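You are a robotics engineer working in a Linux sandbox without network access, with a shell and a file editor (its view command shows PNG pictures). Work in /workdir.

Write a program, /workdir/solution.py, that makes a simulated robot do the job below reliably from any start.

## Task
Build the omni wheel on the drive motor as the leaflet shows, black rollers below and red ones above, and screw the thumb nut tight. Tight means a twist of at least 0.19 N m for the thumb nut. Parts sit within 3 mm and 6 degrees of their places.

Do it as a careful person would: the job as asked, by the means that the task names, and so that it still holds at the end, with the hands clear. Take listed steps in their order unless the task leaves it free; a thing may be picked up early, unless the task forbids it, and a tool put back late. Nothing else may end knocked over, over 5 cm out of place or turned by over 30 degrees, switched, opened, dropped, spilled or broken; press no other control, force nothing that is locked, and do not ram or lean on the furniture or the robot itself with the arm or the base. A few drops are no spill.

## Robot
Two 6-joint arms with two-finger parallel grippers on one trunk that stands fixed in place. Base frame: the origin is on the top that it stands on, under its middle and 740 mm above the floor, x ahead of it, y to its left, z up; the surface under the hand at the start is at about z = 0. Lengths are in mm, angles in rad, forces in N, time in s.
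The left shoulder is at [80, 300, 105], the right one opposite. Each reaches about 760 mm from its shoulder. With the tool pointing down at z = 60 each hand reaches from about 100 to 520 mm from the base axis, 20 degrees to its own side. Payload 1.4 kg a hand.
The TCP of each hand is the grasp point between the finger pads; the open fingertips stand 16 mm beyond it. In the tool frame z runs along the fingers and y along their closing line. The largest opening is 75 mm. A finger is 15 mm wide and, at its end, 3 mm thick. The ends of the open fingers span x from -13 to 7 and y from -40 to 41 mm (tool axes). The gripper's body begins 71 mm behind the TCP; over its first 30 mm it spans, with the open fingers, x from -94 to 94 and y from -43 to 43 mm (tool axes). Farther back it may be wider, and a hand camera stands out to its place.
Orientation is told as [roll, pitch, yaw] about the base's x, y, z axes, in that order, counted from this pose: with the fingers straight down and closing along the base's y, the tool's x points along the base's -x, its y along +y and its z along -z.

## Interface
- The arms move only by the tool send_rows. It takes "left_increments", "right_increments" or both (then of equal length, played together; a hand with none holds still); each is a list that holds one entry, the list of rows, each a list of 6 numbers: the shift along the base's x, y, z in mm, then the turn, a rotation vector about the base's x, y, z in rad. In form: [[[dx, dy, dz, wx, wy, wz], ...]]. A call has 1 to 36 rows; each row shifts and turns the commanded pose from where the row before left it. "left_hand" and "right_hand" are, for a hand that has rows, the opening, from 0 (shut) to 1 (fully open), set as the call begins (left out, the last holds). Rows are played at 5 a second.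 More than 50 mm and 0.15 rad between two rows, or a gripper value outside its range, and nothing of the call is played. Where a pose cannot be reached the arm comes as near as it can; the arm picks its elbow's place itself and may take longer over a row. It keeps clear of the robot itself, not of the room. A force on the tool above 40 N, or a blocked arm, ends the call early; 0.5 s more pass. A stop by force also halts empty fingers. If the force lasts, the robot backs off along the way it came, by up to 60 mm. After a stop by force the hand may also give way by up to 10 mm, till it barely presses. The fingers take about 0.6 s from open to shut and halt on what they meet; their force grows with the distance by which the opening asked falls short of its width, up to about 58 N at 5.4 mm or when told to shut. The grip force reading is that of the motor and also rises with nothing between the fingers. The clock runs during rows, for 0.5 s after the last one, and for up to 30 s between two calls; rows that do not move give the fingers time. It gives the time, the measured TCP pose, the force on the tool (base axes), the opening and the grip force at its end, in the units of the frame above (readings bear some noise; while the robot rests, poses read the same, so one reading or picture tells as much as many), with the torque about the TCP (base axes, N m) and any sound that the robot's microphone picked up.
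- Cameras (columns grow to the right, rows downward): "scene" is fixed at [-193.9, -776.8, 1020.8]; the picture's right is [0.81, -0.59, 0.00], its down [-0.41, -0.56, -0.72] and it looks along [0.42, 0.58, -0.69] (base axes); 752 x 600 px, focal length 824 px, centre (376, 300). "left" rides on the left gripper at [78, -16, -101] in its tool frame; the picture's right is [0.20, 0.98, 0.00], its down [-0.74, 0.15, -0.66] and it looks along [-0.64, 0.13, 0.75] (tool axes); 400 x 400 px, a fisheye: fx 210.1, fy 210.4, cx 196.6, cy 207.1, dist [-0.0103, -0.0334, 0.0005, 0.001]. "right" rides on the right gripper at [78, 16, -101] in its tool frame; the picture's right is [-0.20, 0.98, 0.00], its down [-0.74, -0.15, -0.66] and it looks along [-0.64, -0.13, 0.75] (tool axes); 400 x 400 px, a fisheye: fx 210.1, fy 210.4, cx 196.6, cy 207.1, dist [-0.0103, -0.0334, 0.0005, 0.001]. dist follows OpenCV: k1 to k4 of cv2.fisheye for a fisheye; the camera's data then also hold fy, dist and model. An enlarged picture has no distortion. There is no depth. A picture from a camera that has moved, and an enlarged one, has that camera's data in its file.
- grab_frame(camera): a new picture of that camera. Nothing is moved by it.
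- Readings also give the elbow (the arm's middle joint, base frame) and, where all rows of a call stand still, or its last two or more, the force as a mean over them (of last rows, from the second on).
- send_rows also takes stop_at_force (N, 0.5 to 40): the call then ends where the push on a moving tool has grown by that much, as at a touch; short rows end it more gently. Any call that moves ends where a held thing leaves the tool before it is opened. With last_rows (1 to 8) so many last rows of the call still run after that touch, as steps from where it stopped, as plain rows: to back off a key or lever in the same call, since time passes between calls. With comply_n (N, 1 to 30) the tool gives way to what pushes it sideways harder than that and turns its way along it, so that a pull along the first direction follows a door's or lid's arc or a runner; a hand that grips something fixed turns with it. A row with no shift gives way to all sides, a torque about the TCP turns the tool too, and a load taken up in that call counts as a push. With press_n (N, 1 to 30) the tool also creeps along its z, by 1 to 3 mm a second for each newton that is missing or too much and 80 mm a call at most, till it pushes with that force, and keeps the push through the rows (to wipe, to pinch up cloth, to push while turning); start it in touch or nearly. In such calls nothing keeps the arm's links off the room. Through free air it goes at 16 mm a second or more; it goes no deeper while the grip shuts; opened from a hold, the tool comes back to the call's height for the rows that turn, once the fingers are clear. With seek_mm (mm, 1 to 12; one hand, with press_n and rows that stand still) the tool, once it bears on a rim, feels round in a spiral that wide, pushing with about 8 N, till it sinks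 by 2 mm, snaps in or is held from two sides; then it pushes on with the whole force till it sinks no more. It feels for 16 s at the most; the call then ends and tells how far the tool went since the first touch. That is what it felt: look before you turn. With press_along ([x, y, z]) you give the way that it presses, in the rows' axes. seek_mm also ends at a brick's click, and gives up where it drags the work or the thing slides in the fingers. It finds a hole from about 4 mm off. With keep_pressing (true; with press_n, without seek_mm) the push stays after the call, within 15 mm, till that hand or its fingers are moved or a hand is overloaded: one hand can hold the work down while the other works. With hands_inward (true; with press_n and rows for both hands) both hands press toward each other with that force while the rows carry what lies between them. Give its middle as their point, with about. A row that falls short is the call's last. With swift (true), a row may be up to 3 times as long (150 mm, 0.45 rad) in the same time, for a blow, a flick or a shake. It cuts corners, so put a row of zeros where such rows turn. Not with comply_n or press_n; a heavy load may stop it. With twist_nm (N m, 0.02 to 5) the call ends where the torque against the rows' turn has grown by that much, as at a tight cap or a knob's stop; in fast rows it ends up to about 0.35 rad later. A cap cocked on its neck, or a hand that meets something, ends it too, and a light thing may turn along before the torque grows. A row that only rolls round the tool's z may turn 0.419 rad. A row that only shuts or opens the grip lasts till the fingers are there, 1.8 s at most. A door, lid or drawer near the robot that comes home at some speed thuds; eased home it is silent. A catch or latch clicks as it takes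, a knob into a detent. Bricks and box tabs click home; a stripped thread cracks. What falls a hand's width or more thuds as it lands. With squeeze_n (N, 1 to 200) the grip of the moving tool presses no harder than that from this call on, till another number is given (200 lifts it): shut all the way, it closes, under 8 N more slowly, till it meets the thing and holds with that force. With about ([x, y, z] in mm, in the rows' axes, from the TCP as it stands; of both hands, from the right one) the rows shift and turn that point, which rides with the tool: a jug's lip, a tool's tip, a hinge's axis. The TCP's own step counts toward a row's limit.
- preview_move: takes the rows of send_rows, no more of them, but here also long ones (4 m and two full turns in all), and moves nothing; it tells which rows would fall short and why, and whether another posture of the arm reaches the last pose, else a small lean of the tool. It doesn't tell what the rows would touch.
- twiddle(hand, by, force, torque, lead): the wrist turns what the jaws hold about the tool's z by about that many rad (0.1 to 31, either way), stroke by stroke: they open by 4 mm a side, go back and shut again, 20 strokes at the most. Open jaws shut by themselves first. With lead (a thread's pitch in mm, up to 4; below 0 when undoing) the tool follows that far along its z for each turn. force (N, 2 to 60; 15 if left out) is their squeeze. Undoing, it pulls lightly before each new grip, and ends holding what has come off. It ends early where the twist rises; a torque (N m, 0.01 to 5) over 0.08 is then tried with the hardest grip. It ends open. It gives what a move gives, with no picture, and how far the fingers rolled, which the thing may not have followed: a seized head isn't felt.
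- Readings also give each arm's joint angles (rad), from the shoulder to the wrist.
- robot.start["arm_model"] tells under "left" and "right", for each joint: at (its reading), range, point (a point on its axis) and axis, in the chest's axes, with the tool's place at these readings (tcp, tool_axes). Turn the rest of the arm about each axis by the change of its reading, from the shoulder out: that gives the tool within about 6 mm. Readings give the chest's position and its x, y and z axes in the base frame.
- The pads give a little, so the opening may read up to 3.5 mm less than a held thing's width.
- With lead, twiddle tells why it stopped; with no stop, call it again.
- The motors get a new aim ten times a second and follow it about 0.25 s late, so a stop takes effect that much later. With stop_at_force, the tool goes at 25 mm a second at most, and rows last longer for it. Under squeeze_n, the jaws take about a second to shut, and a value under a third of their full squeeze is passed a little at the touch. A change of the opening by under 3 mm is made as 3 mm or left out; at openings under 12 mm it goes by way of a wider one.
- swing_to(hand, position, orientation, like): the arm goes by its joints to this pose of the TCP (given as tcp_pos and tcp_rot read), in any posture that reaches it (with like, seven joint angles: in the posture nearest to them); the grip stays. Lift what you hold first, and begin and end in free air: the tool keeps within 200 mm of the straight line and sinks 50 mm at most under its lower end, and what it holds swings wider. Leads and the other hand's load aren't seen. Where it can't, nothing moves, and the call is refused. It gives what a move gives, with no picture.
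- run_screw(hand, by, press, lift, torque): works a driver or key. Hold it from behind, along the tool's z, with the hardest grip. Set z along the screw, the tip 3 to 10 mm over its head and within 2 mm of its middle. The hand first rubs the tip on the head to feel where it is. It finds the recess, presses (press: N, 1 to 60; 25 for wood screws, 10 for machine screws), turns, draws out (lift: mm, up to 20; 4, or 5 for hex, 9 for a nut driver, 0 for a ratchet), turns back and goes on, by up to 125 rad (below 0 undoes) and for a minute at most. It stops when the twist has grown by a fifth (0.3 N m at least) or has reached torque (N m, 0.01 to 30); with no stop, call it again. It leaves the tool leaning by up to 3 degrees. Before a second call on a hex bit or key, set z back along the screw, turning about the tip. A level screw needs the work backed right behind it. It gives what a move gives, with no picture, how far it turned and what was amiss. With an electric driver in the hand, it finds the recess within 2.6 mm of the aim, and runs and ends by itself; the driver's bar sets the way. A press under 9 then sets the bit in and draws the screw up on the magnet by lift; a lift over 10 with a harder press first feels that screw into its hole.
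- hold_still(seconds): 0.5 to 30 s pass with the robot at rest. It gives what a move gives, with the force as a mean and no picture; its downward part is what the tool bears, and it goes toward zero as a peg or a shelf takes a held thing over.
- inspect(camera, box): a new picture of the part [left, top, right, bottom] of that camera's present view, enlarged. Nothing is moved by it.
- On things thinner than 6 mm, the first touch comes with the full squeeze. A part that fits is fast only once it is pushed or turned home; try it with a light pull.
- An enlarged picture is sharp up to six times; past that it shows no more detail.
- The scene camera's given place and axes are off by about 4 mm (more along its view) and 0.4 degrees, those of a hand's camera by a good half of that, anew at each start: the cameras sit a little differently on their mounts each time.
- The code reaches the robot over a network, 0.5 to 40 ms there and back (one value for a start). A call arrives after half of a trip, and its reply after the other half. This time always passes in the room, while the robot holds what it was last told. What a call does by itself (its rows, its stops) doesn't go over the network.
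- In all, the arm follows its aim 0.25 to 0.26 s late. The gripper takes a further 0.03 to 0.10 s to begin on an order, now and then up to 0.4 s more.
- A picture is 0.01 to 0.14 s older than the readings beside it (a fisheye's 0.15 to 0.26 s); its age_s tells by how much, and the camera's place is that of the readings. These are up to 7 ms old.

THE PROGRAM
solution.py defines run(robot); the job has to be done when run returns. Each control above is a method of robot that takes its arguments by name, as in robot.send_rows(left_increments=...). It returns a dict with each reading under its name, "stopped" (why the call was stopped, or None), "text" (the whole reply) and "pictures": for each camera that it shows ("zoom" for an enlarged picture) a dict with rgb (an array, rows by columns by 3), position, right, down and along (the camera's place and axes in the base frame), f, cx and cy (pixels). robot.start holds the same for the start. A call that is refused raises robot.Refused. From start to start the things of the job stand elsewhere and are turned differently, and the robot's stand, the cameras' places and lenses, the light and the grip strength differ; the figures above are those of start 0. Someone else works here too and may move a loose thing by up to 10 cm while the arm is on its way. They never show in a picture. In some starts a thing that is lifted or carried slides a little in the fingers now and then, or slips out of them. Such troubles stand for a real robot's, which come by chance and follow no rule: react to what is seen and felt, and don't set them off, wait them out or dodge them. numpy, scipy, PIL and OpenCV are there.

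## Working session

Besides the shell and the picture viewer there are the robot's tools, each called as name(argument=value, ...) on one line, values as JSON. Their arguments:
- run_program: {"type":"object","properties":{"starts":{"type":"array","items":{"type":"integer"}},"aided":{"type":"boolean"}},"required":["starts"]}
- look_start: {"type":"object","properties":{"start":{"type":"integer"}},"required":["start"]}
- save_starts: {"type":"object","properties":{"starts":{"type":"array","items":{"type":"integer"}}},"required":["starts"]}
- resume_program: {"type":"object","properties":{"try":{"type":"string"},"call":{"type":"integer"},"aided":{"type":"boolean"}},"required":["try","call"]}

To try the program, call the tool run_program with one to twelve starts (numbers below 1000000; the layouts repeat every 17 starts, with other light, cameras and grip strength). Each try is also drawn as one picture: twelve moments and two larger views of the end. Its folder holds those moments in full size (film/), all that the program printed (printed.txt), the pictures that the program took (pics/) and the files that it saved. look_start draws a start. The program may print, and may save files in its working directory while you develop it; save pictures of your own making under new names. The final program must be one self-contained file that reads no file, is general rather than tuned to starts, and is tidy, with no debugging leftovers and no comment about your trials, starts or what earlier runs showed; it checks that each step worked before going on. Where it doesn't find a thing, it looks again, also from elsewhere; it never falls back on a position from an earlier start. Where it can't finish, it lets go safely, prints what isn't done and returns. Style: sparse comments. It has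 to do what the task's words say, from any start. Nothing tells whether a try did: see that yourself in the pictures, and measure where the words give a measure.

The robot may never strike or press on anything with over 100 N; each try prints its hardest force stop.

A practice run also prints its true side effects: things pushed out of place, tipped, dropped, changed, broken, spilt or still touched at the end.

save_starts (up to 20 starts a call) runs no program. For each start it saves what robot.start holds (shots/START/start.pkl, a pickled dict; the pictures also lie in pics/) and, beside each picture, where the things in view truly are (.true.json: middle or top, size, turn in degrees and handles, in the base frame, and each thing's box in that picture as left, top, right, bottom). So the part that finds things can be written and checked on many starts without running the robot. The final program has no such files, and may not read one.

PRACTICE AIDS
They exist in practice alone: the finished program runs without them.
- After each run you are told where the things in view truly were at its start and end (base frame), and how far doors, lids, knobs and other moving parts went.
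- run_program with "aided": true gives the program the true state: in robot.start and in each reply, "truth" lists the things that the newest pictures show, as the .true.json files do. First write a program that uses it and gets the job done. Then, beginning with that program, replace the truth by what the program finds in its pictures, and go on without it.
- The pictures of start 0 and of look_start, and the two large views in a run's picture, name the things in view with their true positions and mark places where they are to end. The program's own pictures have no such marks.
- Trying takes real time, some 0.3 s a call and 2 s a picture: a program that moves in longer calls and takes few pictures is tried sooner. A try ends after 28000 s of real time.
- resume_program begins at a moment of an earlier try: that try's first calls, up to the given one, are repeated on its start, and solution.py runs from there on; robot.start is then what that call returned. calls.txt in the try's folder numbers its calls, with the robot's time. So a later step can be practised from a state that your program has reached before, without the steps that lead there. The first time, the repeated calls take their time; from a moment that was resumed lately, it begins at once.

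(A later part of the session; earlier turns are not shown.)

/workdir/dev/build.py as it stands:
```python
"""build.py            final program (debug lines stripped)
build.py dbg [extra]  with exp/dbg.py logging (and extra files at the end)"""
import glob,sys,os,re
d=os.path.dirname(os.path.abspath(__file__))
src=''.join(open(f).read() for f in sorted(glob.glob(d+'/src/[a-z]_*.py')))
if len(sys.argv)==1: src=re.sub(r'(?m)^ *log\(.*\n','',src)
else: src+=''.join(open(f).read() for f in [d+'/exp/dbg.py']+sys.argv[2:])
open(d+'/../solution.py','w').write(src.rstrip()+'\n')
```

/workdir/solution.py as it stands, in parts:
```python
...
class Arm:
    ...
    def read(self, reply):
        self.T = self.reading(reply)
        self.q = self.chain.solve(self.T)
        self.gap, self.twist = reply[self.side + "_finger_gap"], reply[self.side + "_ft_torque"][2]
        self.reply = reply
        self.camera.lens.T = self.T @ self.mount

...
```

```bash
cd /workdir/dev; cat src/g_survey.py src/z_main.py
```

```text
# ---------------------------------------------------------------- finding the things

STEPS = {"white": 1, "black": 4, "blue": 1, "red": 4, "yellow": 1, "nut": 1}
LOOKOUTS = [(side, heading) for headings in ((35, -5), (80, 120, -40)) for side in (0, 1) for heading in headings]
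SURE = 0.58
DOUBTFUL = {"motor": 0.45, "rack": 0.45, "white": 0.35, "blue": 0.3, "yellow": 0.3}

Find = collections.namedtuple("Find", "merit T seen view")


def outline(name, T):
    return apply(T, SHAPES[name].skin(15))


def hidden(view, p, parts):
    return any(shape.blocks(apply(inv(T), view.eye), apply(inv(T), [p]))[0] for shape, T in parts)


class Bench:
    """What lies where on the table, and what is on the motor's shaft (in the motor's frame)."""

    def __init__(self, robot):
        self.scene = Camera(robot, "scene")
        self.arms = [Arm(robot, side) for side in ("left", "right")]
        self.things = [Thing("mast", np.eye(4))]
        self.wheel = [Thing("motor", np.eye(4))]
        self.motor, self.motor_lost, self.loose = None, True, None

    def named(self, name):
        return [t for t in self.things if t.name == name]

    def fitted(self, name):
        return [t for t in self.wheel if t.name == name]

    def due(self):
        return next((name for name, count in STEPS.items() if len(self.fitted(name)) < count), None)

    def lying(self, name):
        """How many of a kind should still lie on the table."""
        elsewhere = [*self.wheel, *(arm.load for arm in self.arms), self.loose and self.loose.part]
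        return STEPS[name] - sum(thing.name == name for thing in elsewhere if thing)

    def wheel_parts(self, M, without=None):
        return [(t.shape, M @ t.T) for t in self.wheel if t is not without]

    def parts(self):
        return [t.part for t in self.things] + (self.wheel_parts(self.motor) if self.motor is not None else [])

    def group(self, thing):
        """The rack with its rollers if the thing is one of them, or else the thing alone."""
        for stand in self.named("rack"):
            places = apply(stand.T, np.c_[RACK_SEATS, np.full(8, 22)])
            racked = [t for t in self.things if t.name in ROLLERS and norm(places - t.place).min() < 6]
            if thing in racked:
                return [stand, *racked]
        return [thing]

    def room(self, watched):
        """The room at some of the things, or at the wheel."""
        wheel, columns = self.wheel_parts(self.motor), [arm.column() for arm in self.arms]
        others = [t.part for t in self.things if t not in watched] + columns
        return Room(wheel, others) if watched is self.wheel else Room([t.part for t in watched], others + wheel)

    def travel(self, q, gap=None):
        arm, other = sorted(self.arms, key=lambda a: a is not self.arm)
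        if np.abs(q - arm.q).max() > 0.03 or gap is not None:
            arm.reset_aim()
            arm.follow(route(arm, q, self.parts() + other.body()), 22 if arm.load else 32, gap)

    def park(self):
        self.travel(self.arm.aloft(-25, 320))

    def use(self, arm):
        if arm is not self.arm:
            self.park()
            self.arm = arm

    def begin(self):
        """Draws both hands up and in, and finds the leaflet, the one tall thing that is in their way."""
        for arm in self.arms:
            if not arm.calibrate():
                arm.calibrate()
            arm.glide(shifted(arm.T, 80 * UP), 30, 75)
            arm.follow([arm.aloft(35, 260)])
        found = [find_leaflet(camera.whole()) for camera in (self.scene, *(arm.camera for arm in self.arms))]
        for heading in (0, 60):
            for arm in self.arms if max(f.merit for f in found) < 0.65 else []:
                arm.follow([arm.aloft(35, 320), arm.aloft(heading, 320)])
                found += [find_leaflet(arm.camera.whole()), find_leaflet(self.scene.whole())]
        log('leaflet', [(round(f.merit, 2), f.T[:2, 3].round(), round(yaw_of(f.T) / DEG)) for f in found])
        best = max(found, key=lambda f: f.merit + 0.1 * (f is found[0]))
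        if best.merit < 0.5:
            raise Setback("the leaflet is not to be seen")
        self.things.append(Thing("leaflet", best.T))

    def search(self, camera, view, name, count, taken=()):
        """The best finds of a kind in a view, each checked in an enlarged picture."""
        riders = self.wheel_parts(np.eye(4))[1:] if name == "motor" else []
        leaflet = [t.part for t in self.named("leaflet")]
        screens = leaflet + [t.part for t in self.named("mast")]
        screens += self.wheel_parts(self.motor) if self.motor is not None and name != "motor" else []
        screens += [p for arm in self.arms for p in (arm.with_load() if arm.camera is camera else arm.body())]
        roughs = [T for T in hunt(view, name, count=count + 12)
                  if all(norm(T[:2, 3] - p[:2]) > r for p, r in taken) and not hidden(view, T[:3, 3], leaflet)]
        roughs.sort(key=lambda T: hidden(view, T[:3, 3] + 10 * UP, screens) and name != "motor")
        finds = []
        for rough in roughs[:count + 2]:
            zoom = camera.zoom(np.r_[outline(name, rough), apply(rough, ring(65, 110, 8 * bool(riders)))], 22)
            starts = [shifted(S, k * (S[:3, 3] - view.eye)) for k in ((0,) if view.fixed else (0, -0.07, 0.07))
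                      for L in lookalikes(name, rough, riders) for S in scattered(L, name in ("motor", "rack"), 14)]
            found = lock_on(zoom, name, starts, screens, riders)
            T = alike(name, found.T, rough) if name in ROLLERS else found.T
            place = [*T[:2, 3], (T if name in PLATES else rough)[2, 3]]
            place = place if view.fixed else grounded(view, T[:3, 3], rough[2, 3])
            T = pose(place, T[:3, :3]) if name in PLATES else upright(place, yaw_of(T))
            merit = found.score * min(found.count / (100 if name in (*ROLLERS, "nut") else 280), 1)
            log('search', camera.name, name, 'rough', rough[:2, 3], 'merit', merit, found.count, 'at', found.T[:3, 3], '->', T[:3, 3], yaw_of(T) / DEG, tilt_of(found.T) / DEG)
            if merit > DOUBTFUL.get(name, SURE) and all(norm(T[:2, 3] - f.T[:2, 3]) > 25 or f.merit < merit for f in finds):
                finds = [f for f in finds if norm(T[:2, 3] - f.T[:2, 3]) > 25] + [Find(merit, T, found.T, zoom)]
            if sum(f.merit > SURE for f in finds) == count:
                break
        return sorted(finds, key=lambda f: -f.merit)[:count]

    def look_over(self, camera, doubts):
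        """Notes the things that a camera shows better than they have been seen so far."""
        def note(name, finds):
            doubt = self.lying(name) - len(finds) + SURE - min([f.merit for f in finds], default=0)
            if doubt < doubts[name]:
                doubts[name] = doubt
                self.things = [t for t in self.things if t.name != name] + [Thing(name, f.T) for f in finds]

        view, rollers, taken = camera.whole(), {name: [] for name in ROLLERS}, []
        for rack_ in self.search(camera, view, "rack", 1) if max(doubts[n] for n in ROLLERS) > 0 else []:
            stand = next((alike("rack", t.T, rack_.T) for t in self.named("rack")), rack_.T)
            for x, y in RACK_SEATS:
                X = rack_.seen @ pose([x, y, 22])
                merit, name = max((fit([rack_.view], [(SHAPES[n], np.eye(4))], X, (X, spread(2, 3)), (), (6, 3)).merit, n)
                                  for n in ROLLERS)
                log('seat', x, y, name, merit)
                if merit > 0.45:
                    rollers[name].append(Find(SURE + merit, stand @ pose([x, y, 22]), X, view))
                    taken.append((X[:3, 3], 22))
            if taken and not self.named("rack"):
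                self.things.append(Thing("rack", stand))
        if doubts["motor"] > 0:
            for found in self.search(camera, view, "motor", 1, [(t.place, 110) for t in self.named("rack")]):
                if SURE - found.merit < doubts["motor"]:
                    doubts["motor"], self.motor = SURE - found.merit, found.T
        for name in STEPS:
            finds = rollers.get(name, [])
            if doubts[name] > 0 and len(finds) < self.lying(name):
                finds += self.search(camera, view, name, self.lying(name) - len(finds), taken * (name in ROLLERS))
            if finds:
                note(name, finds)

    def survey(self):
        """Finds the parts anew, and the motor if it is lost, by the scene camera and then from the lookouts."""
        for self.arm in sorted(self.arms, key=lambda a: a is not self.arm):
            self.park()
        self.things = self.named("mast") + self.named("leaflet")
        doubts = {name: 9.0 * bool(self.lying(name)) for name in STEPS} | {"motor": 9.0 * self.motor_lost}
        self.look_over(self.scene, doubts)
        for k, (side, heading) in enumerate(LOOKOUTS):
            log('doubts', {n: round(float(d), 2) for n, d in doubts.items()})
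            wanted = ["motor", *STEPS] if k < 4 else [self.due() or "nut"]
            if doubts["motor"] < 1 and max(doubts[name] for name in wanted) <= 0:
                break
            self.use(self.arms[side])
            try:
                self.travel(self.arm.aloft(heading, 260), None if self.arm.load else 75)
            except Setback:
                continue
            self.look_over(self.arm.camera, doubts)
        if self.motor is None:
            raise Setback("the motor is not to be seen")
        self.motor_lost = False


# ---------------------------------------------------------------- the job

def build(work, refused):
    """Does one step after another; after a setback it backs off, looks again and goes on."""
    trouble = None
    for _ in range(60):
        try:
            if trouble:
                work.back_off()
            if not work.named("leaflet"):
                work.begin()
            if work.motor is None or trouble and not isinstance(trouble, Moved):
                work.survey()
            if not work.due():
                return work.tighten()
            work.add(work.due())
            trouble, work.failures = None, 0
        except (Setback, refused) as error:
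            print("Setback:", str(error)[:120])
            trouble = error
            work.failures += 1
            if work.failures > 9:
                return


def run(robot):
    work = Work(robot)
    build(work, robot.Refused)
    for work.arm in sorted(work.arms, key=lambda arm: arm is not work.arm):
        for step in ([work.set_down] if work.arm.load else []) + [work.back_off, work.park]:
            try:
                step()
            except (Setback, robot.Refused) as error:
                print("Setback:", str(error)[:120])
    missing = [f"{count - len(work.fitted(name))} {name}" for name, count in STEPS.items() if len(work.fitted(name)) < count]
    if work.tight:
        print("The wheel is built and the nut is tight.")
    else:
        print("Not done: the nut is not tight; parts not fitted:", ", ".join(missing) or "none")
```

```bash
cd /workdir/dev; cat src/h_work.py; cat exp/dbg.py
```

```text
# ---------------------------------------------------------------- handling the parts

ANCHOR = pose([0, 0, 110])
OPENING = {"white": (54, 44), "blue": (54, 44), "yellow": (54, 44), "black": (41, 36), "red": (41, 36), "nut": (54, 47)}
WIDTH = {"white": 34, "blue": 34, "yellow": 34, "black": 26, "red": 26, "nut": 35}
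SQUEEZE = {"black": 22, "red": 22, "nut": 22}
TIGHT = 0.42  # N m at the wrist, of which up to 0.19 is the arm's own friction
ON_SHAFT = spread([0.3, 0.3, 3], 0.5)

Plan = collections.namedtuple("Plan", "cost arm thing seat tool turn", defaults=[None] * 5)
Loose = collections.namedtuple("Loose", "arm part left_at tool")  # let go on the wheel, but not yet seen to sit


class Work(Bench):
    """Takes parts and fits them, watching through the hand's camera.

    self.seen is the motor's pose as that camera sees it, so it shares the errors of the hand's readings.
    self.meant is the pose in the hand at which the held part was meant to be gripped.
    """

    def __init__(self, robot):
        super().__init__(robot)
        self.seen, self.meant = np.eye(4), np.eye(4)
        self.failures = 0
        self.tight = False
        self.rng = np.random.default_rng(0)

    def top_plate(self):
        return [t for t in self.wheel if t.name in PLATES or t.name == "motor"][-1]

    def free_seats(self, name):
        if name not in ROLLERS:
            return [pose(UP * (PLATES[name][0] if name in PLATES else NUT_SEAT))]
        plate = self.top_plate()
        places = [plate.T @ L for L in seats(plate.name)]
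        return [L for L in places if all(norm(t.place - L[:3, 3]) > 20 for t in self.fitted(name))]

    def hold_at_seat(self, arm, name, seat, tool, room, bound=np.inf):
        if name == "nut":
            return best_sweep(arm, self.motor, tool, room, OPENING[name][1])[:2]
        rise = 10 if name in ROLLERS else 132 - seat[2, 3]
        return best_hold(arm, self.motor @ seat, tool, grips(name)[1], room, OPENING[name][1], (0, rise), bound)

    def options(self, name):
        """Arms and holds, the cheapest first; after a failure their order is shaken up."""
        shake = functools.partial(self.rng.uniform, 0, 2 * self.failures)
        arms = [((arm is not self.arm) + shake() / 2, arm) for arm in self.arms]
        return sorted(((c + more + shake(), arm, tool) for c, tool in grips(name)[0] for more, arm in arms),
                      key=lambda option: option[0])

    def choose(self, name, seat):
        """The best arm, part and hold for bringing a part to a seat, or with no seat just for taking it."""
        sources = [(t, self.room(self.group(t))) for t in self.named(name)]
        room, best = self.room(self.wheel), Plan(np.inf)
        for cost, arm, tool in self.options(name):
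            if seat is not None and cost < best.cost:
                more, turn = self.hold_at_seat(arm, name, seat, tool, room, best.cost - cost)
                cost += np.inf if turn is None else more
            for thing, around in sources if cost < best.cost else []:
                more, turn = best_hold(arm, thing.T, tool, grips(name)[1], around, OPENING[name][0], (0, 20), best.cost - cost)
                if turn is not None:
                    best = Plan(cost + more, arm, thing, seat, tool, turn)
        return best

    def see(self, name, T, known, views=None):
        """A close look at one part; where its model suits the picture poorly, other poses are tried too."""
        arm, views = self.arm, views or [self.arm.camera.zoom(outline(name, T), 8)]
        parts = [((CLOSE_UPS if arm.load else SHAPES)[name], np.eye(4))]
        blockers = arm.parts() + (self.wheel_parts(self.seen) if norm((T - self.seen)[:2, 3]) < 65 else [])
        found = fit(views, parts, T, (T, known), blockers)
        if found.score < 0.7:
            starts = slipped(T, arm.T) + slipped(arm.T @ self.meant, arm.T) if arm.load else scattered(T, 2, 5)
            rough = lock_on(views[0], name, starts, blockers).T
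            other = fit(views, parts, rough, (rough, known), blockers)
            found = other if other.merit > found.merit + 0.03 else found
        if found.merit < (0.33 if name == "white" else 0.4):
            raise Setback("the " + name + " is out of sight")
        return alike(name, found.T, T)

    def spot(self, name, T, riders=()):
        found = find_near(self.arm.camera.whole(), name, T, self.arm.with_load(), riders)
        log('spot', name, found.score, found.count, o6(offset(found.T, T)))
        if found.merit < (0.6 if name in (*ROLLERS, "nut") else 0.5):
            raise Setback("the " + name + " is not where it was")
        return found.T

    def check_place(self, name, now, before):
        """Calls for a new plan if a thing is far from where the present one has it."""
        if norm(now[:2, 3] - before[:2, 3]) > 25 + 10 * self.failures or abs(yaw_of(now @ inv(before))) > 15 * DEG:
            raise Moved("the " + name + " lies elsewhere")

    def grasp(self, name, X, tool, hover):
        """Brings the open hand over a part and then down to its hold, looking after each move, and shuts it."""
        arm = self.arm
        for height in (hover, 0, 0, 0, 0, 0):
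            error = offset(shifted(X @ tool, height * UP), arm.T)
            log('pick', height, o6(error))
            if not height and norm(error[:2]) < 1.5 and abs(error[2]) < 2 and norm(error[3:]) < 3 * DEG:
                break
            if norm(error[:3]) > 7 or norm(error[3:]) > 3 * DEG:
                arm.glide(nudged(arm.T, error))
            else:
                arm.trim(arm.T[:3, 3], error[:3])
            X = self.see(name, X, spread(4, 2))
        if norm(offset(X @ tool, arm.T)[:3]) > 5:
            raise Setback("the hand does not get to the " + name)
        arm.grip(0, 7, squeeze_n=SQUEEZE.get(name, 200))
        log('gap', arm.gap, arm.reply[arm.side + '_grasp_force'])
        if abs(arm.gap - WIDTH[name]) > 5:
            raise Setback("the " + name + " is not gripped")
        arm.load, self.meant = Thing(name, inv(arm.T) @ X), inv(tool)

    def take(self, plan):
        arm, thing, name = self.arm, plan.thing, plan.thing.name
        self.travel(arm.eased(shifted(thing.T @ plan.turn @ plan.tool, 55 * UP)), OPENING[name][0])
        (base, *riders), before = self.group(thing), thing.T
        Y = self.spot(base.name, base.T, [(t.shape, inv(base.T) @ t.T) for t in riders])
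        change = alike(base.name, Y, base.T) @ inv(base.T)
        X = change @ before
        for t in (base, *riders):
            t.T = upright(X[:3, 3] * [1, 1, 0], yaw_of(change)) @ pose(before[:3, 3] * [-1, -1, 0]) @ t.T
        self.check_place(name, X, before)
        if arm.own_room(arm.chain.solve(np.array([X @ plan.turn @ plan.tool])))[0] < -self.failures:
            raise Moved("the " + name + " lies too near the arm for this hold")
        self.grasp(name, self.see(name, X @ plan.turn, spread(8, 5)), plan.tool, 20)
        self.things.remove(thing)
        arm.glide(shifted(arm.T, 40 * UP))
        arm.load.T = inv(arm.T) @ self.see(name, arm.held(), spread(4, 5))
        log('held', o6(offset(inv(arm.load.T), plan.tool)), arm.gap)

    def set_down(self):
        """Lays the held part on a bare spot of the table, as near to its middle as may be."""
        arm, name, view = self.arm, self.arm.load.name, self.scene.whole()
        size = norm(arm.load.shape.points[:, :2]).max() + 20
        parts = cKDTree(np.concatenate([apply(T, shape.skin(8)) for shape, T in self.parts()]))
        spots = np.array(list(itertools.product(range(120, 481, 30), range(-300, 301, 30), [14 * (name in ROLLERS)])))
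        bare = view.shows(spots[:, None] + np.r_[ring(size, 0, 12), ring(size / 2, 0, 6)], "green").mean(1)
        costs = norm(spots - [250, 0, 0]) + 1000 * (1 - bare) + self.rng.uniform(0, 60, len(spots))
        turns_, room = [(0.0, turned(2, a * DEG)) for a in range(0, 360, 15)], self.room([])
        for spot in spots[np.argsort(costs)]:
            if parts.query(spot)[0] > size:
                lying = pose(spot, turn_between(arm.held()[:3, 2], UP) @ arm.held()[:3, :3])
                turn = best_hold(arm, lying, inv(arm.load.T), turns_, room, OPENING[name][1], (0, 20), 8)[1]
                if turn is not None:
                    break
        else:
            raise Setback("there is no room to lay the " + name + " down")
        T = lying @ turn @ inv(arm.load.T)
        self.travel(arm.eased(shifted(T, 45 * UP)))
        arm.glide(shifted(T, -5 * UP), 6)
        arm.grip(OPENING[name][1], 4)
        arm.load = None
        self.things.append(Thing(name, lying @ turn))
        arm.glide(shifted(arm.T, 55 * UP), 10)

    def find_wheel(self):
        self.motor_lost, before = True, self.motor
        self.seen = self.spot("motor", before, self.wheel_parts(np.eye(4))[1:])
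        self.motor_lost, self.motor = False, upright((self.seen @ ANCHOR)[:3, 3] * [1, 1, 0], yaw_of(self.seen))
        self.check_place("motor", self.motor, before)

    def refit_wheel(self, views, known, without=None):
        A = self.seen @ ANCHOR
        blockers = self.arm.with_load() + ([(without.shape, self.seen @ without.T)] if without else [])
        found = fit(views, self.wheel_parts(inv(ANCHOR), without), A, (A, known), blockers)
        self.seen = found.T @ inv(ANCHOR)
        if found.score < 0.4:
            self.find_wheel()

    def sight(self, known=spread(3, 1.2)):
        """Sees the held part and the wheel together."""
        arm, load, X, top = self.arm, self.arm.load, self.arm.held(), self.top_plate()
        wide = apply(self.seen, ring(45, 60, 8) if top.name == "motor" else ring(60, top.place[2] + 6, 12))
        views = [arm.camera.zoom(outline(load.name, X), 8), arm.camera.zoom(np.r_[wide, [X[:3, 3]]], 6)]
        now = self.see(load.name, X, spread(2, 3), views)
        load.T = inv(arm.T) @ now
        if norm(offset(now, X)[3:]) > 12 * DEG:
            raise Moved("the " + load.name + " has turned in the fingers")
        self.refit_wheel(views, known)
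        if top.name != "motor":
            P = self.seen @ top.T
            P = fit(views, [(top.shape, np.eye(4))], P, (P, spread(1, [0.5, 0.5, 2])),
                    arm.with_load() + self.wheel_parts(self.seen, top), (6, 3)).T
            self.turn_plate(top, yaw_of(inv(self.seen) @ P))
            self.seen = P @ inv(top.T)

    def turn_plate(self, plate, yaw):
        """Notes a plate's play on the shaft; its rollers turn with it."""
        turn = turned(2, np.clip(wrap(yaw, np.pi / 2), -0.07, 0.07) - yaw_of(plate.T))
        for t in self.wheel:
            if t is plate or ROLLERS.get(t.name) == plate.name:
                t.T = turn @ t.T

    def line_up(self, base, seat, height, tolerance):
        """Brings the held part over a seat (in the frame of a fitted part) so that the shoulder would lower it there."""
        arm = self.arm
        for tries in range(10):
            X, goal = arm.held(), self.seen @ base.T @ seat
            above = turn_between(self.seen[:3, 2], UP) @ (X[:3, 3] - goal[:3, 3])
            lowered = arm.chain.forward(arm.raised(arm.q, -above[2])) @ arm.load.T
            miss = -above - (lowered[:3, 3] - X[:3, 3])
            turn = rotvec(alike(arm.load.name, goal, lowered)[:3, :3] @ lowered[:3, :3].T)
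            log('line', height, 'above', above[2], 'miss', miss[:2], 'turn', turn / DEG)
            coarse = abs(above[2] - height) > 9 or norm(miss[:2]) > 6 or norm(turn[:2]) > 3 * DEG
            if not coarse and max(norm(miss[:2]), abs(turn[2]) / (1.5 * DEG)) < tolerance * max(tries / 2.5, 1):
                return above[2]
            if coarse:
                q = arm.chain.solve(nudged(lowered, np.r_[miss, turn]) @ inv(arm.load.T))
                arm.follow([arm.raised(q, height)], 10)
            else:
                arm.trim(X[:3, 3], [*miss[:2], (height - above[2]) * (abs(height - above[2]) > 3)], turn[2])
            self.sight()
        raise Setback("the " + arm.load.name + " does not get over its seat")

    def bring(self, seat):
        """Carries the part over its seat, clear above the shaft, and finds the wheel there."""
        arm = self.arm
        height = SHAFT_TOP + 38 - seat[2, 3] - arm.load.shape.points[:, 2].min() / 2
        self.travel(arm.raised(arm.chain.solve(self.motor @ seat @ inv(arm.load.T)), height))
        self.find_wheel()
        self.sight(spread(6, 3))

    def lies(self, base, seat):
        """Where the held part is, seen from its seat."""
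        return inv(self.seen @ base.T @ seat) @ self.arm.held()

    def locate(self, part, known):
        """Sees the wheel, and where a part that is not held lies on it: at its place, or caught above it."""
        arm = self.arm
        views = [arm.camera.zoom(outline(part.name, self.seen @ part.T), 12),
                 arm.camera.zoom(apply(self.seen, np.r_[ring(62, 60, 12), ring(62, 130, 12)]), 6)]
        self.refit_wheel(views, spread(4, 1.5), part)
        X, blockers = self.seen @ part.T, arm.parts() + self.wheel_parts(self.seen, part)
        found = fit(views, [(part.shape, np.eye(4))], X, (X, known), blockers)
        if found.score < (0.45 if part.name in ("white", "nut") else 0.65):
            starts = [X @ upright(z * UP, a * DEG) for z in range(0, 140 - int(part.place[2]), 6) for a in (0, 22, 45, -22)]
            found = max(found, lock_on(views[1], part.name, starts, blockers), key=lambda f: f.merit)
        lies = inv(self.seen) @ alike(part.name, found.T, X)
        log('LIES', part.name, o6(offset(lies, part.T)), found.score, 'z', lies[2, 3], 'yaw', yaw_of(self.seen) / DEG)
        if found.score < 0.4:
            raise Setback("the " + part.name + " is not to be seen on the wheel")
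        return lies

    def let_go(self, seat):
        arm, load = self.arm, self.arm.load
        self.loose, arm.load = Loose(arm, Thing(load.name, seat), inv(self.seen) @ arm.held(), inv(load.T)), None
        arm.grip(OPENING[load.name][1], 4)
        arm.glide(shifted(arm.T, 25 * UP), 8)
        return self.sits(self.loose)

    def look_again(self):
        """Goes back to the loose part; if it is not seen now, it will be sought on the table."""
        arm, part, left_at, tool = loose = self.loose
        self.use(arm)
        self.travel(arm.eased(shifted(self.motor @ left_at @ tool, 45 * UP)), OPENING[part.name][1])
        self.find_wheel()
        self.loose = None
        if self.sits(loose):
            return True
        self.back_off()
        return False

    def sits(self, loose):
        """Tells whether a part that was let go sits in its place; one that does not is gripped again."""
        arm, part, left_at, tool = loose
        leeway = 2 if part.name == "nut" else 1
        for _ in range(2):
            lies = self.locate(part, spread(4, 5))
            self.loose, error = loose, offset(lies, part.T)
            if norm(error[:3]) < 2.5 * leeway and norm(error[3:]) < 5 * DEG * leeway:
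                self.loose = None
                self.wheel.append(part)
                if part.name in PLATES:
                    self.turn_plate(part, yaw_of(lies))
                arm.glide(shifted(arm.T, 30 * UP))
                return True
        self.grasp(part.name, self.seen @ alike(part.name, lies, left_at), tool, 12)
        self.loose = None
        return False

    def fit_plate(self, seat, turn):
        """Lowers the plate on the square of the shaft; where it catches, it is rocked, let go, or lined up anew."""
        arm, level, base = self.arm, seat[2, 3], self.top_plate()
        at = lambda z: pose((z - base.place[2]) * UP) @ turn
        self.bring(pose(140 * UP) @ turn)
        self.line_up(base, at(140), 13, 1.5)
        left = np.inf
        for tries in range(12):
            if tries % 4 == 0:
                arm.sink(self.line_up(base, at(123), 10, 0.9) + min(123 - level, 8), 0.005)
            self.sight()
            left, before = self.lies(base, at(level))[2, 3], left
            aside = offset(self.seen @ base.T @ at(level + left), arm.held())[[0, 1, 5]]
            log('plate left', left, o6(offset(self.lies(base, at(level)), np.eye(4))), 'read', arm.T[2, 3], arm.reply[arm.side + '_wrist_force'])
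            if left < 1.5 or tries % 4 == 3 and norm(aside[:2]) < 2.2:
                if self.let_go(upright(level * UP, yaw_of(base.T))):
                    return
            elif left + level < 121.5 and 9 < left < before - 1.5:
                arm.follow(arm.line(shifted(arm.T, -left * UP)), 5, extra=0.003)
            elif tries % 4 < 3:
                arm.rock(np.clip(left, 2, 6), 3 * DEG, aside)
        raise Setback("the " + arm.load.name + " plate does not go home")

    def fit_roller(self, place, turn):
        """Lowers the roller into its notches; where a pin catches, it lifts and aims a little aside."""
        arm, base = self.arm, self.top_plate()
        seat, caught = inv(base.T) @ place @ turn, []
        self.bring(place @ turn)
        self.line_up(base, seat, 42, 6)
        for _ in range(7):
            aim = min(np.arange(-3, 3.1, 0.25), key=lambda x: abs(x) + 3 * sum(max(1.2 - abs(x - c), 0) for c in caught))
            arm.sink(self.line_up(base, seat @ pose([aim, 0, 0]), 19.5, 0.6), 0.003)
            self.sight()
            lies = turn @ self.lies(base, seat)
            log('roller left', aim, o6(offset(lies @ inv(turn), np.eye(4))), 'read', arm.T[2, 3], arm.reply[arm.side + '_wrist_force'])
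            if lies[2, 3] < 3 and self.let_go(base.T @ seat @ inv(turn)):
                return
            if lies[2, 3] > 9:
                caught.append((inv(turn) @ lies)[0, 3])
            arm.sink(lies[2, 3] - 20)
            self.sight()
        raise Setback("the " + arm.load.name + " roller does not go in")

    def screw_path(self, X, tool, start, end, lift=0.0, step=0.13, bend=np.zeros((1, 6))):
        """Postures that turn the nut clockwise from pose X and down its thread, from one angle to another."""
        poses = [nudged(X, np.polyval(bend, a)) @ upright(-PITCH * a / (2 * np.pi) * UP, -a) @ tool
                 for a in np.linspace(start, end, int(abs(end - start) / step) + 2)]
        return [self.arm.raised(q, lift) for q in self.arm.chain.solve(np.array(poses))]

    def fit_nut(self, seat, turn):
        """Sets the nut on the shaft, aiming nearer or farther if it catches, and starts it on the thread."""
        arm, base, tip = self.arm, self.wheel[0], pose(141 * UP) @ turn
        self.bring(tip)
        away = -unit((inv(arm.load.T) @ arm.mount)[:3, 3] * [1, 1, 0])
        for aim, rocking in itertools.product((0, 2.5, -2.5, 0, 5, -5), (False, True)):
            if rocking:
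                arm.rock(4, 0, np.zeros(3))
            else:
                arm.sink(self.line_up(base, tip @ pose(aim * away), 8, 0.6) + 5, 0.003)
            self.sight()
            log('nut left', self.lies(base, pose(THREAD_TOP * UP))[2, 3])
            if self.lies(base, pose(THREAD_TOP * UP))[2, 3] < 2:
                arm.follow(self.screw_path(arm.held(), inv(arm.load.T), 0, 45 * DEG, -1.5)[1:], 30, 0)
                if self.let_go(pose(THREAD_TOP * UP)):
                    return
                break
        raise Setback("the nut does not go on the shaft")

    def rehearse(self, nut, tool, angle):
        """Goes back through the stroke above the nut; gives how the readings' error changes along it."""
        stops, sights = np.linspace(angle, 0, 3), []
        self.travel(self.screw_path(self.motor @ nut.T, tool, angle, angle, 50)[0], OPENING["nut"][0])
        self.find_wheel()
        for start, end in zip([angle, *stops], stops):
            self.arm.follow(self.screw_path(self.seen @ nut.T, tool, start, end, 24)[1:], 40)
            if start > end:
                self.find_wheel()
            nut.T = pose(self.locate(nut, ON_SHAFT)[2, 3] * UP)
            sights.append(self.seen @ pose(THREAD_TOP * UP))
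        log('bend', *[o6(offset(S, sights[-1])) for S in sights[:2]])
        return np.polyfit(stops, [offset(S, sights[-1]) for S in sights], 2)

    def snug(self, path, a, end, step):
        """Turns the nut in short steps with the hardest grip, and opens: (the angle reached, whether it is tight)."""
        arm, twists, tight = self.arm, [0.0], False
        arm.grip(0, 6, squeeze_n=200)
        while a < end and not tight:
            a, before = a + (0.05 if twists[-1] > 0.3 else step), a
            p, q = path(before, a)
            arm.play([q + arm.lag * np.clip((q - p) / 0.001, -1, 1)] * 2)
            twists.append(arm.twist)
            log('twist', a, arm.twist, (arm.q - q) * 1e3)
            tight = twists[-1] > TIGHT or min(twists[-4:]) > 0.8 * TIGHT
        arm.grip(OPENING["nut"][1], 4)
        return a, tight

    def tighten(self):
        """Screws the nut down stroke by stroke, with a light grip till it is nearly home."""
        (nut,), room, heights = self.fitted("nut"), self.room(self.wheel), []
        sweeps = [(best_sweep(arm, self.motor, tool, room, OPENING["nut"][1]), cost, arm, tool)
                  for cost, arm, tool in self.options("nut")]
        (_, turn, angle), _, arm, tool = min(sweeps, key=lambda s: s[0][0] + s[1])
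        if turn is None:
            raise Setback("no hand can turn the nut")
        log('SWEEP', arm.side, angle / DEG, np.arccos(-tool[2, 2]) / DEG)
        self.use(arm)
        tool, per_turn = turn @ tool, round(2 * np.pi / angle)
        bend = self.rehearse(nut, tool, angle)
        arm.follow(self.screw_path(self.seen @ nut.T, tool, 0, 0, 4)[1:], 8)
        while not self.tight:
            heights.append(self.locate(nut, ON_SHAFT)[2, 3])
            nut.T = pose(np.median(heights[-3:]) * UP)
            idle = sum(z < heights[-1] + 1 for z in heights) / per_turn
            if idle > 4 or len(heights) > 12 * per_turn:
                raise Setback("the nut does not go home")
            path = functools.partial(self.screw_path, self.seen @ nut.T, tool, bend=bend)
            log('stroke', heights[-1], idle, o6(offset(self.seen @ nut.T @ tool, arm.T)))
            arm.trim(arm.T[:3, 3], offset(self.seen @ nut.T @ tool, arm.T)[:3])
            if nut.place[2] > NUT_SEAT + 2.8 and idle < 2:
                arm.follow(path(0, angle, -1.5 * (nut.place[2] > THREAD_TOP - 1))[1:], 45, 0, wait=4, squeeze_n=15)
                arm.grip(OPENING["nut"][1], 4)
                reached, felt = angle, False
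            else:
                reached, felt = self.snug(path, 0, angle - 0.05, 0.1)
            if felt:  # a finger that has caught on something feels the same, so try again at another angle
                other = reached - 0.7 if reached > 0.7 else min(reached + 0.5, angle - 0.35)
                arm.follow(path(reached, other, 4) + path(other, other)[1:], 45)
                reached, felt = self.snug(path, other, other + 0.35, 0.05)
            self.tight = felt and nut.place[2] < NUT_SEAT + 3.5
            if not self.tight:
                arm.follow(path(reached, 0, 4), 45)

    def has_lost_load(self):
        arm = self.arm
        arm.grip(None, 2)
        return bool(arm.load) and arm.gap < WIDTH[arm.load.name] - 12

    def add(self, name):
        """Takes a part of this kind, unless a hand holds one, and fits it."""
        if self.loose and self.look_again():
            return
        places = self.free_seats(name)
        self.use(max(self.arms, key=lambda arm: (bool(arm.load), arm is self.arm)))
        if self.arm.load and self.failures > 2:
            self.set_down()
        if not self.arm.load:
            plan = max((self.choose(name, seat) for seat in places), key=lambda p: p.cost)
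            plan = plan if plan.arm else self.choose(name, None)
            if not plan.arm:
                raise Setback("no " + name + " part is in sight and in reach")
            log('PLAN', name, plan.cost, plan.arm.side, 'pitch', np.arccos(-plan.tool[2, 2]) / DEG, plan.tool[:3, 3], plan.seat is not None and plan.seat[:3, 3])
            self.use(plan.arm)
            self.take(plan)
            places.sort(key=lambda seat: seat is not plan.seat)
        arm, room = self.arm, self.room(self.wheel)
        for seat in places:
            turn = self.hold_at_seat(arm, name, seat, inv(arm.load.T), room)[1]
            if turn is not None:
                break
        else:
            self.set_down()
            raise Moved("the " + name + " needs another hold")
        try:
            (self.fit_plate if name in PLATES else self.fit_roller if name in ROLLERS else self.fit_nut)(seat, turn)
        except Setback:
            if self.has_lost_load() and norm((arm.held() - self.motor @ seat)[:2, 3]) < 25:
                self.find_wheel()
                self.let_go(pose(THREAD_TOP * UP) if name == "nut" else seat)
            raise

    def back_off(self):
        """Notes whether the part is still held, and lifts the hand clear, with a held part off the shaft."""
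        arm = self.arm
        if self.has_lost_load():
            arm.load = None
        if not arm.load:
            arm.grip(arm.gap + 10, 3)
        on_shaft = arm.load and norm((arm.held() - self.motor)[:2, 3]) < 30
        arm.glide(shifted(arm.T, max(45, SHAFT_TOP + 20 - arm.held()[2, 3] if on_shaft else 0) * UP), 10)

import pickle, time
np.set_printoptions(precision=1,suppress=True,linewidth=170)
_LOG=open('log.txt','w'); _N=[0]; _V=[]
def log(*a):
    print(*[('%.2f'%x if isinstance(x,(float,np.floating)) else x) for x in a],file=_LOG,flush=True)
def o6(x): return np.r_[x[:3],np.array(x[3:])/DEG]
_view0=Camera.view
def _view(self,data):
    v=_view0(self,data); v.n=_N[0]; _N[0]+=1
    pickle.dump((v.rgb,v.T,v.f,v.c,v.tint,v.k,v.fixed),open('v%03d.pkl'%v.n,'wb')); return v
Camera.view=_view
_fit0=fit
def _nm(s): return next((n for n,x in [*SHAPES.items(),*CLOSE_UPS.items()] if x is s),'FINGER' if s is FINGER else 'PALM' if s is PALM else 'LINK' if s is LINK else 'SHEET' if s is SHEET else 'FITTINGS')
def fit(views,parts,T,prior=None,blockers=(),reaches=(16,8,4),limit=400):
    f=_fit0(views,parts,T,prior,blockers,reaches,limit)
    if limit>=400:
        ns=[getattr(v,'n',-1) for v in views]
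        pickle.dump((ns,[(_nm(s),L) for s,L in parts],T,prior,[(_nm(s),L) for s,L in blockers],reaches,f.T,f.score),_FITS); _FITS.flush()
        log('  fit',ns,_nm(parts[0][0]),'s',f.score,'n',f.count,'d',o6(offset(f.T,T)))
    return f
_FITS=open('fits.pkl','wb')
NAMES={'drive':'motor','white':'white','blue':'blue','yellow':'yellow','black':'black','red':'red','thumb':'nut','round':'block','wheel':'leaflet','roller':'rack'}
def tpose(t):
    n=NAMES[t['name'].split()[0]]; c=np.array(t['centre'],float)
    if n not in('black','red'): c[2]-=t['size'][2]/2
    if n in('motor','rack','leaflet','block'): c[2]=0
    return n,upright(c,t['yaw']*DEG)
def tell(robot,side,*names):
    r=robot.grab_frame(camera=side)
    log('TRUTH',*[(t['name'].split()[0],t['centre'],t['yaw'],t['tilt']) for t in r['truth'] if NAMES[t['name'].split()[0]] in names])
_sb=Setback.__init__
def _sbi(self,*a): log('SETBACK',*a); _sb(self,*a)
Setback.__init__=_sbi
_lock0=lock_on
def lock_on(view,name,starts,blockers=(),riders=()):
    f=_lock0(view,name,starts,blockers,riders)
    pickle.dump((getattr(view,'n',-1),name,starts,[(_nm(s),L) for s,L in blockers],[(_nm(s),L) for s,L in riders],f.T,f.score),_LOCK); _LOCK.flush(); return f
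_LOCK=open('locks.pkl','wb')
_survey0=Bench.survey
def _survey(self):
    t=time.process_time(); _survey0(self)
    log('SURVEY','%.0fs'%(time.process_time()-t),'motor',self.motor[:2,3],yaw_of(self.motor)/DEG,*[(x.name,x.place.round(),round(yaw_of(x.T)/DEG)) for x in self.things[1:]])
    pickle.dump((self.motor,[(x.name,x.T) for x in self.things]),open('survey%d.pkl'%_N[0],'wb'))
Bench.survey=_survey
_play0=Arm.play; _P=[0]
def _play(self,*a,**k):
    _P[0]+=1
    if _P[0]+_N[0]>1500: raise RuntimeError('budget')
    return _play0(self,*a,**k)
Arm.play=_play
_add0=Work.add
def _add(self,name):
    log('ADD',name,'call',_P[0]+_N[0],'t',self.arm.reply['time'],'cpu',time.process_time()); _add0(self,name)
Work.add=_add
```

```bash
cd /workdir/dev; cp -r src src_026; python3 build.py dbg; python3 -c "import ast;ast.parse(open('/workdir/solution.py').read())"
```

```text
(no output)
```

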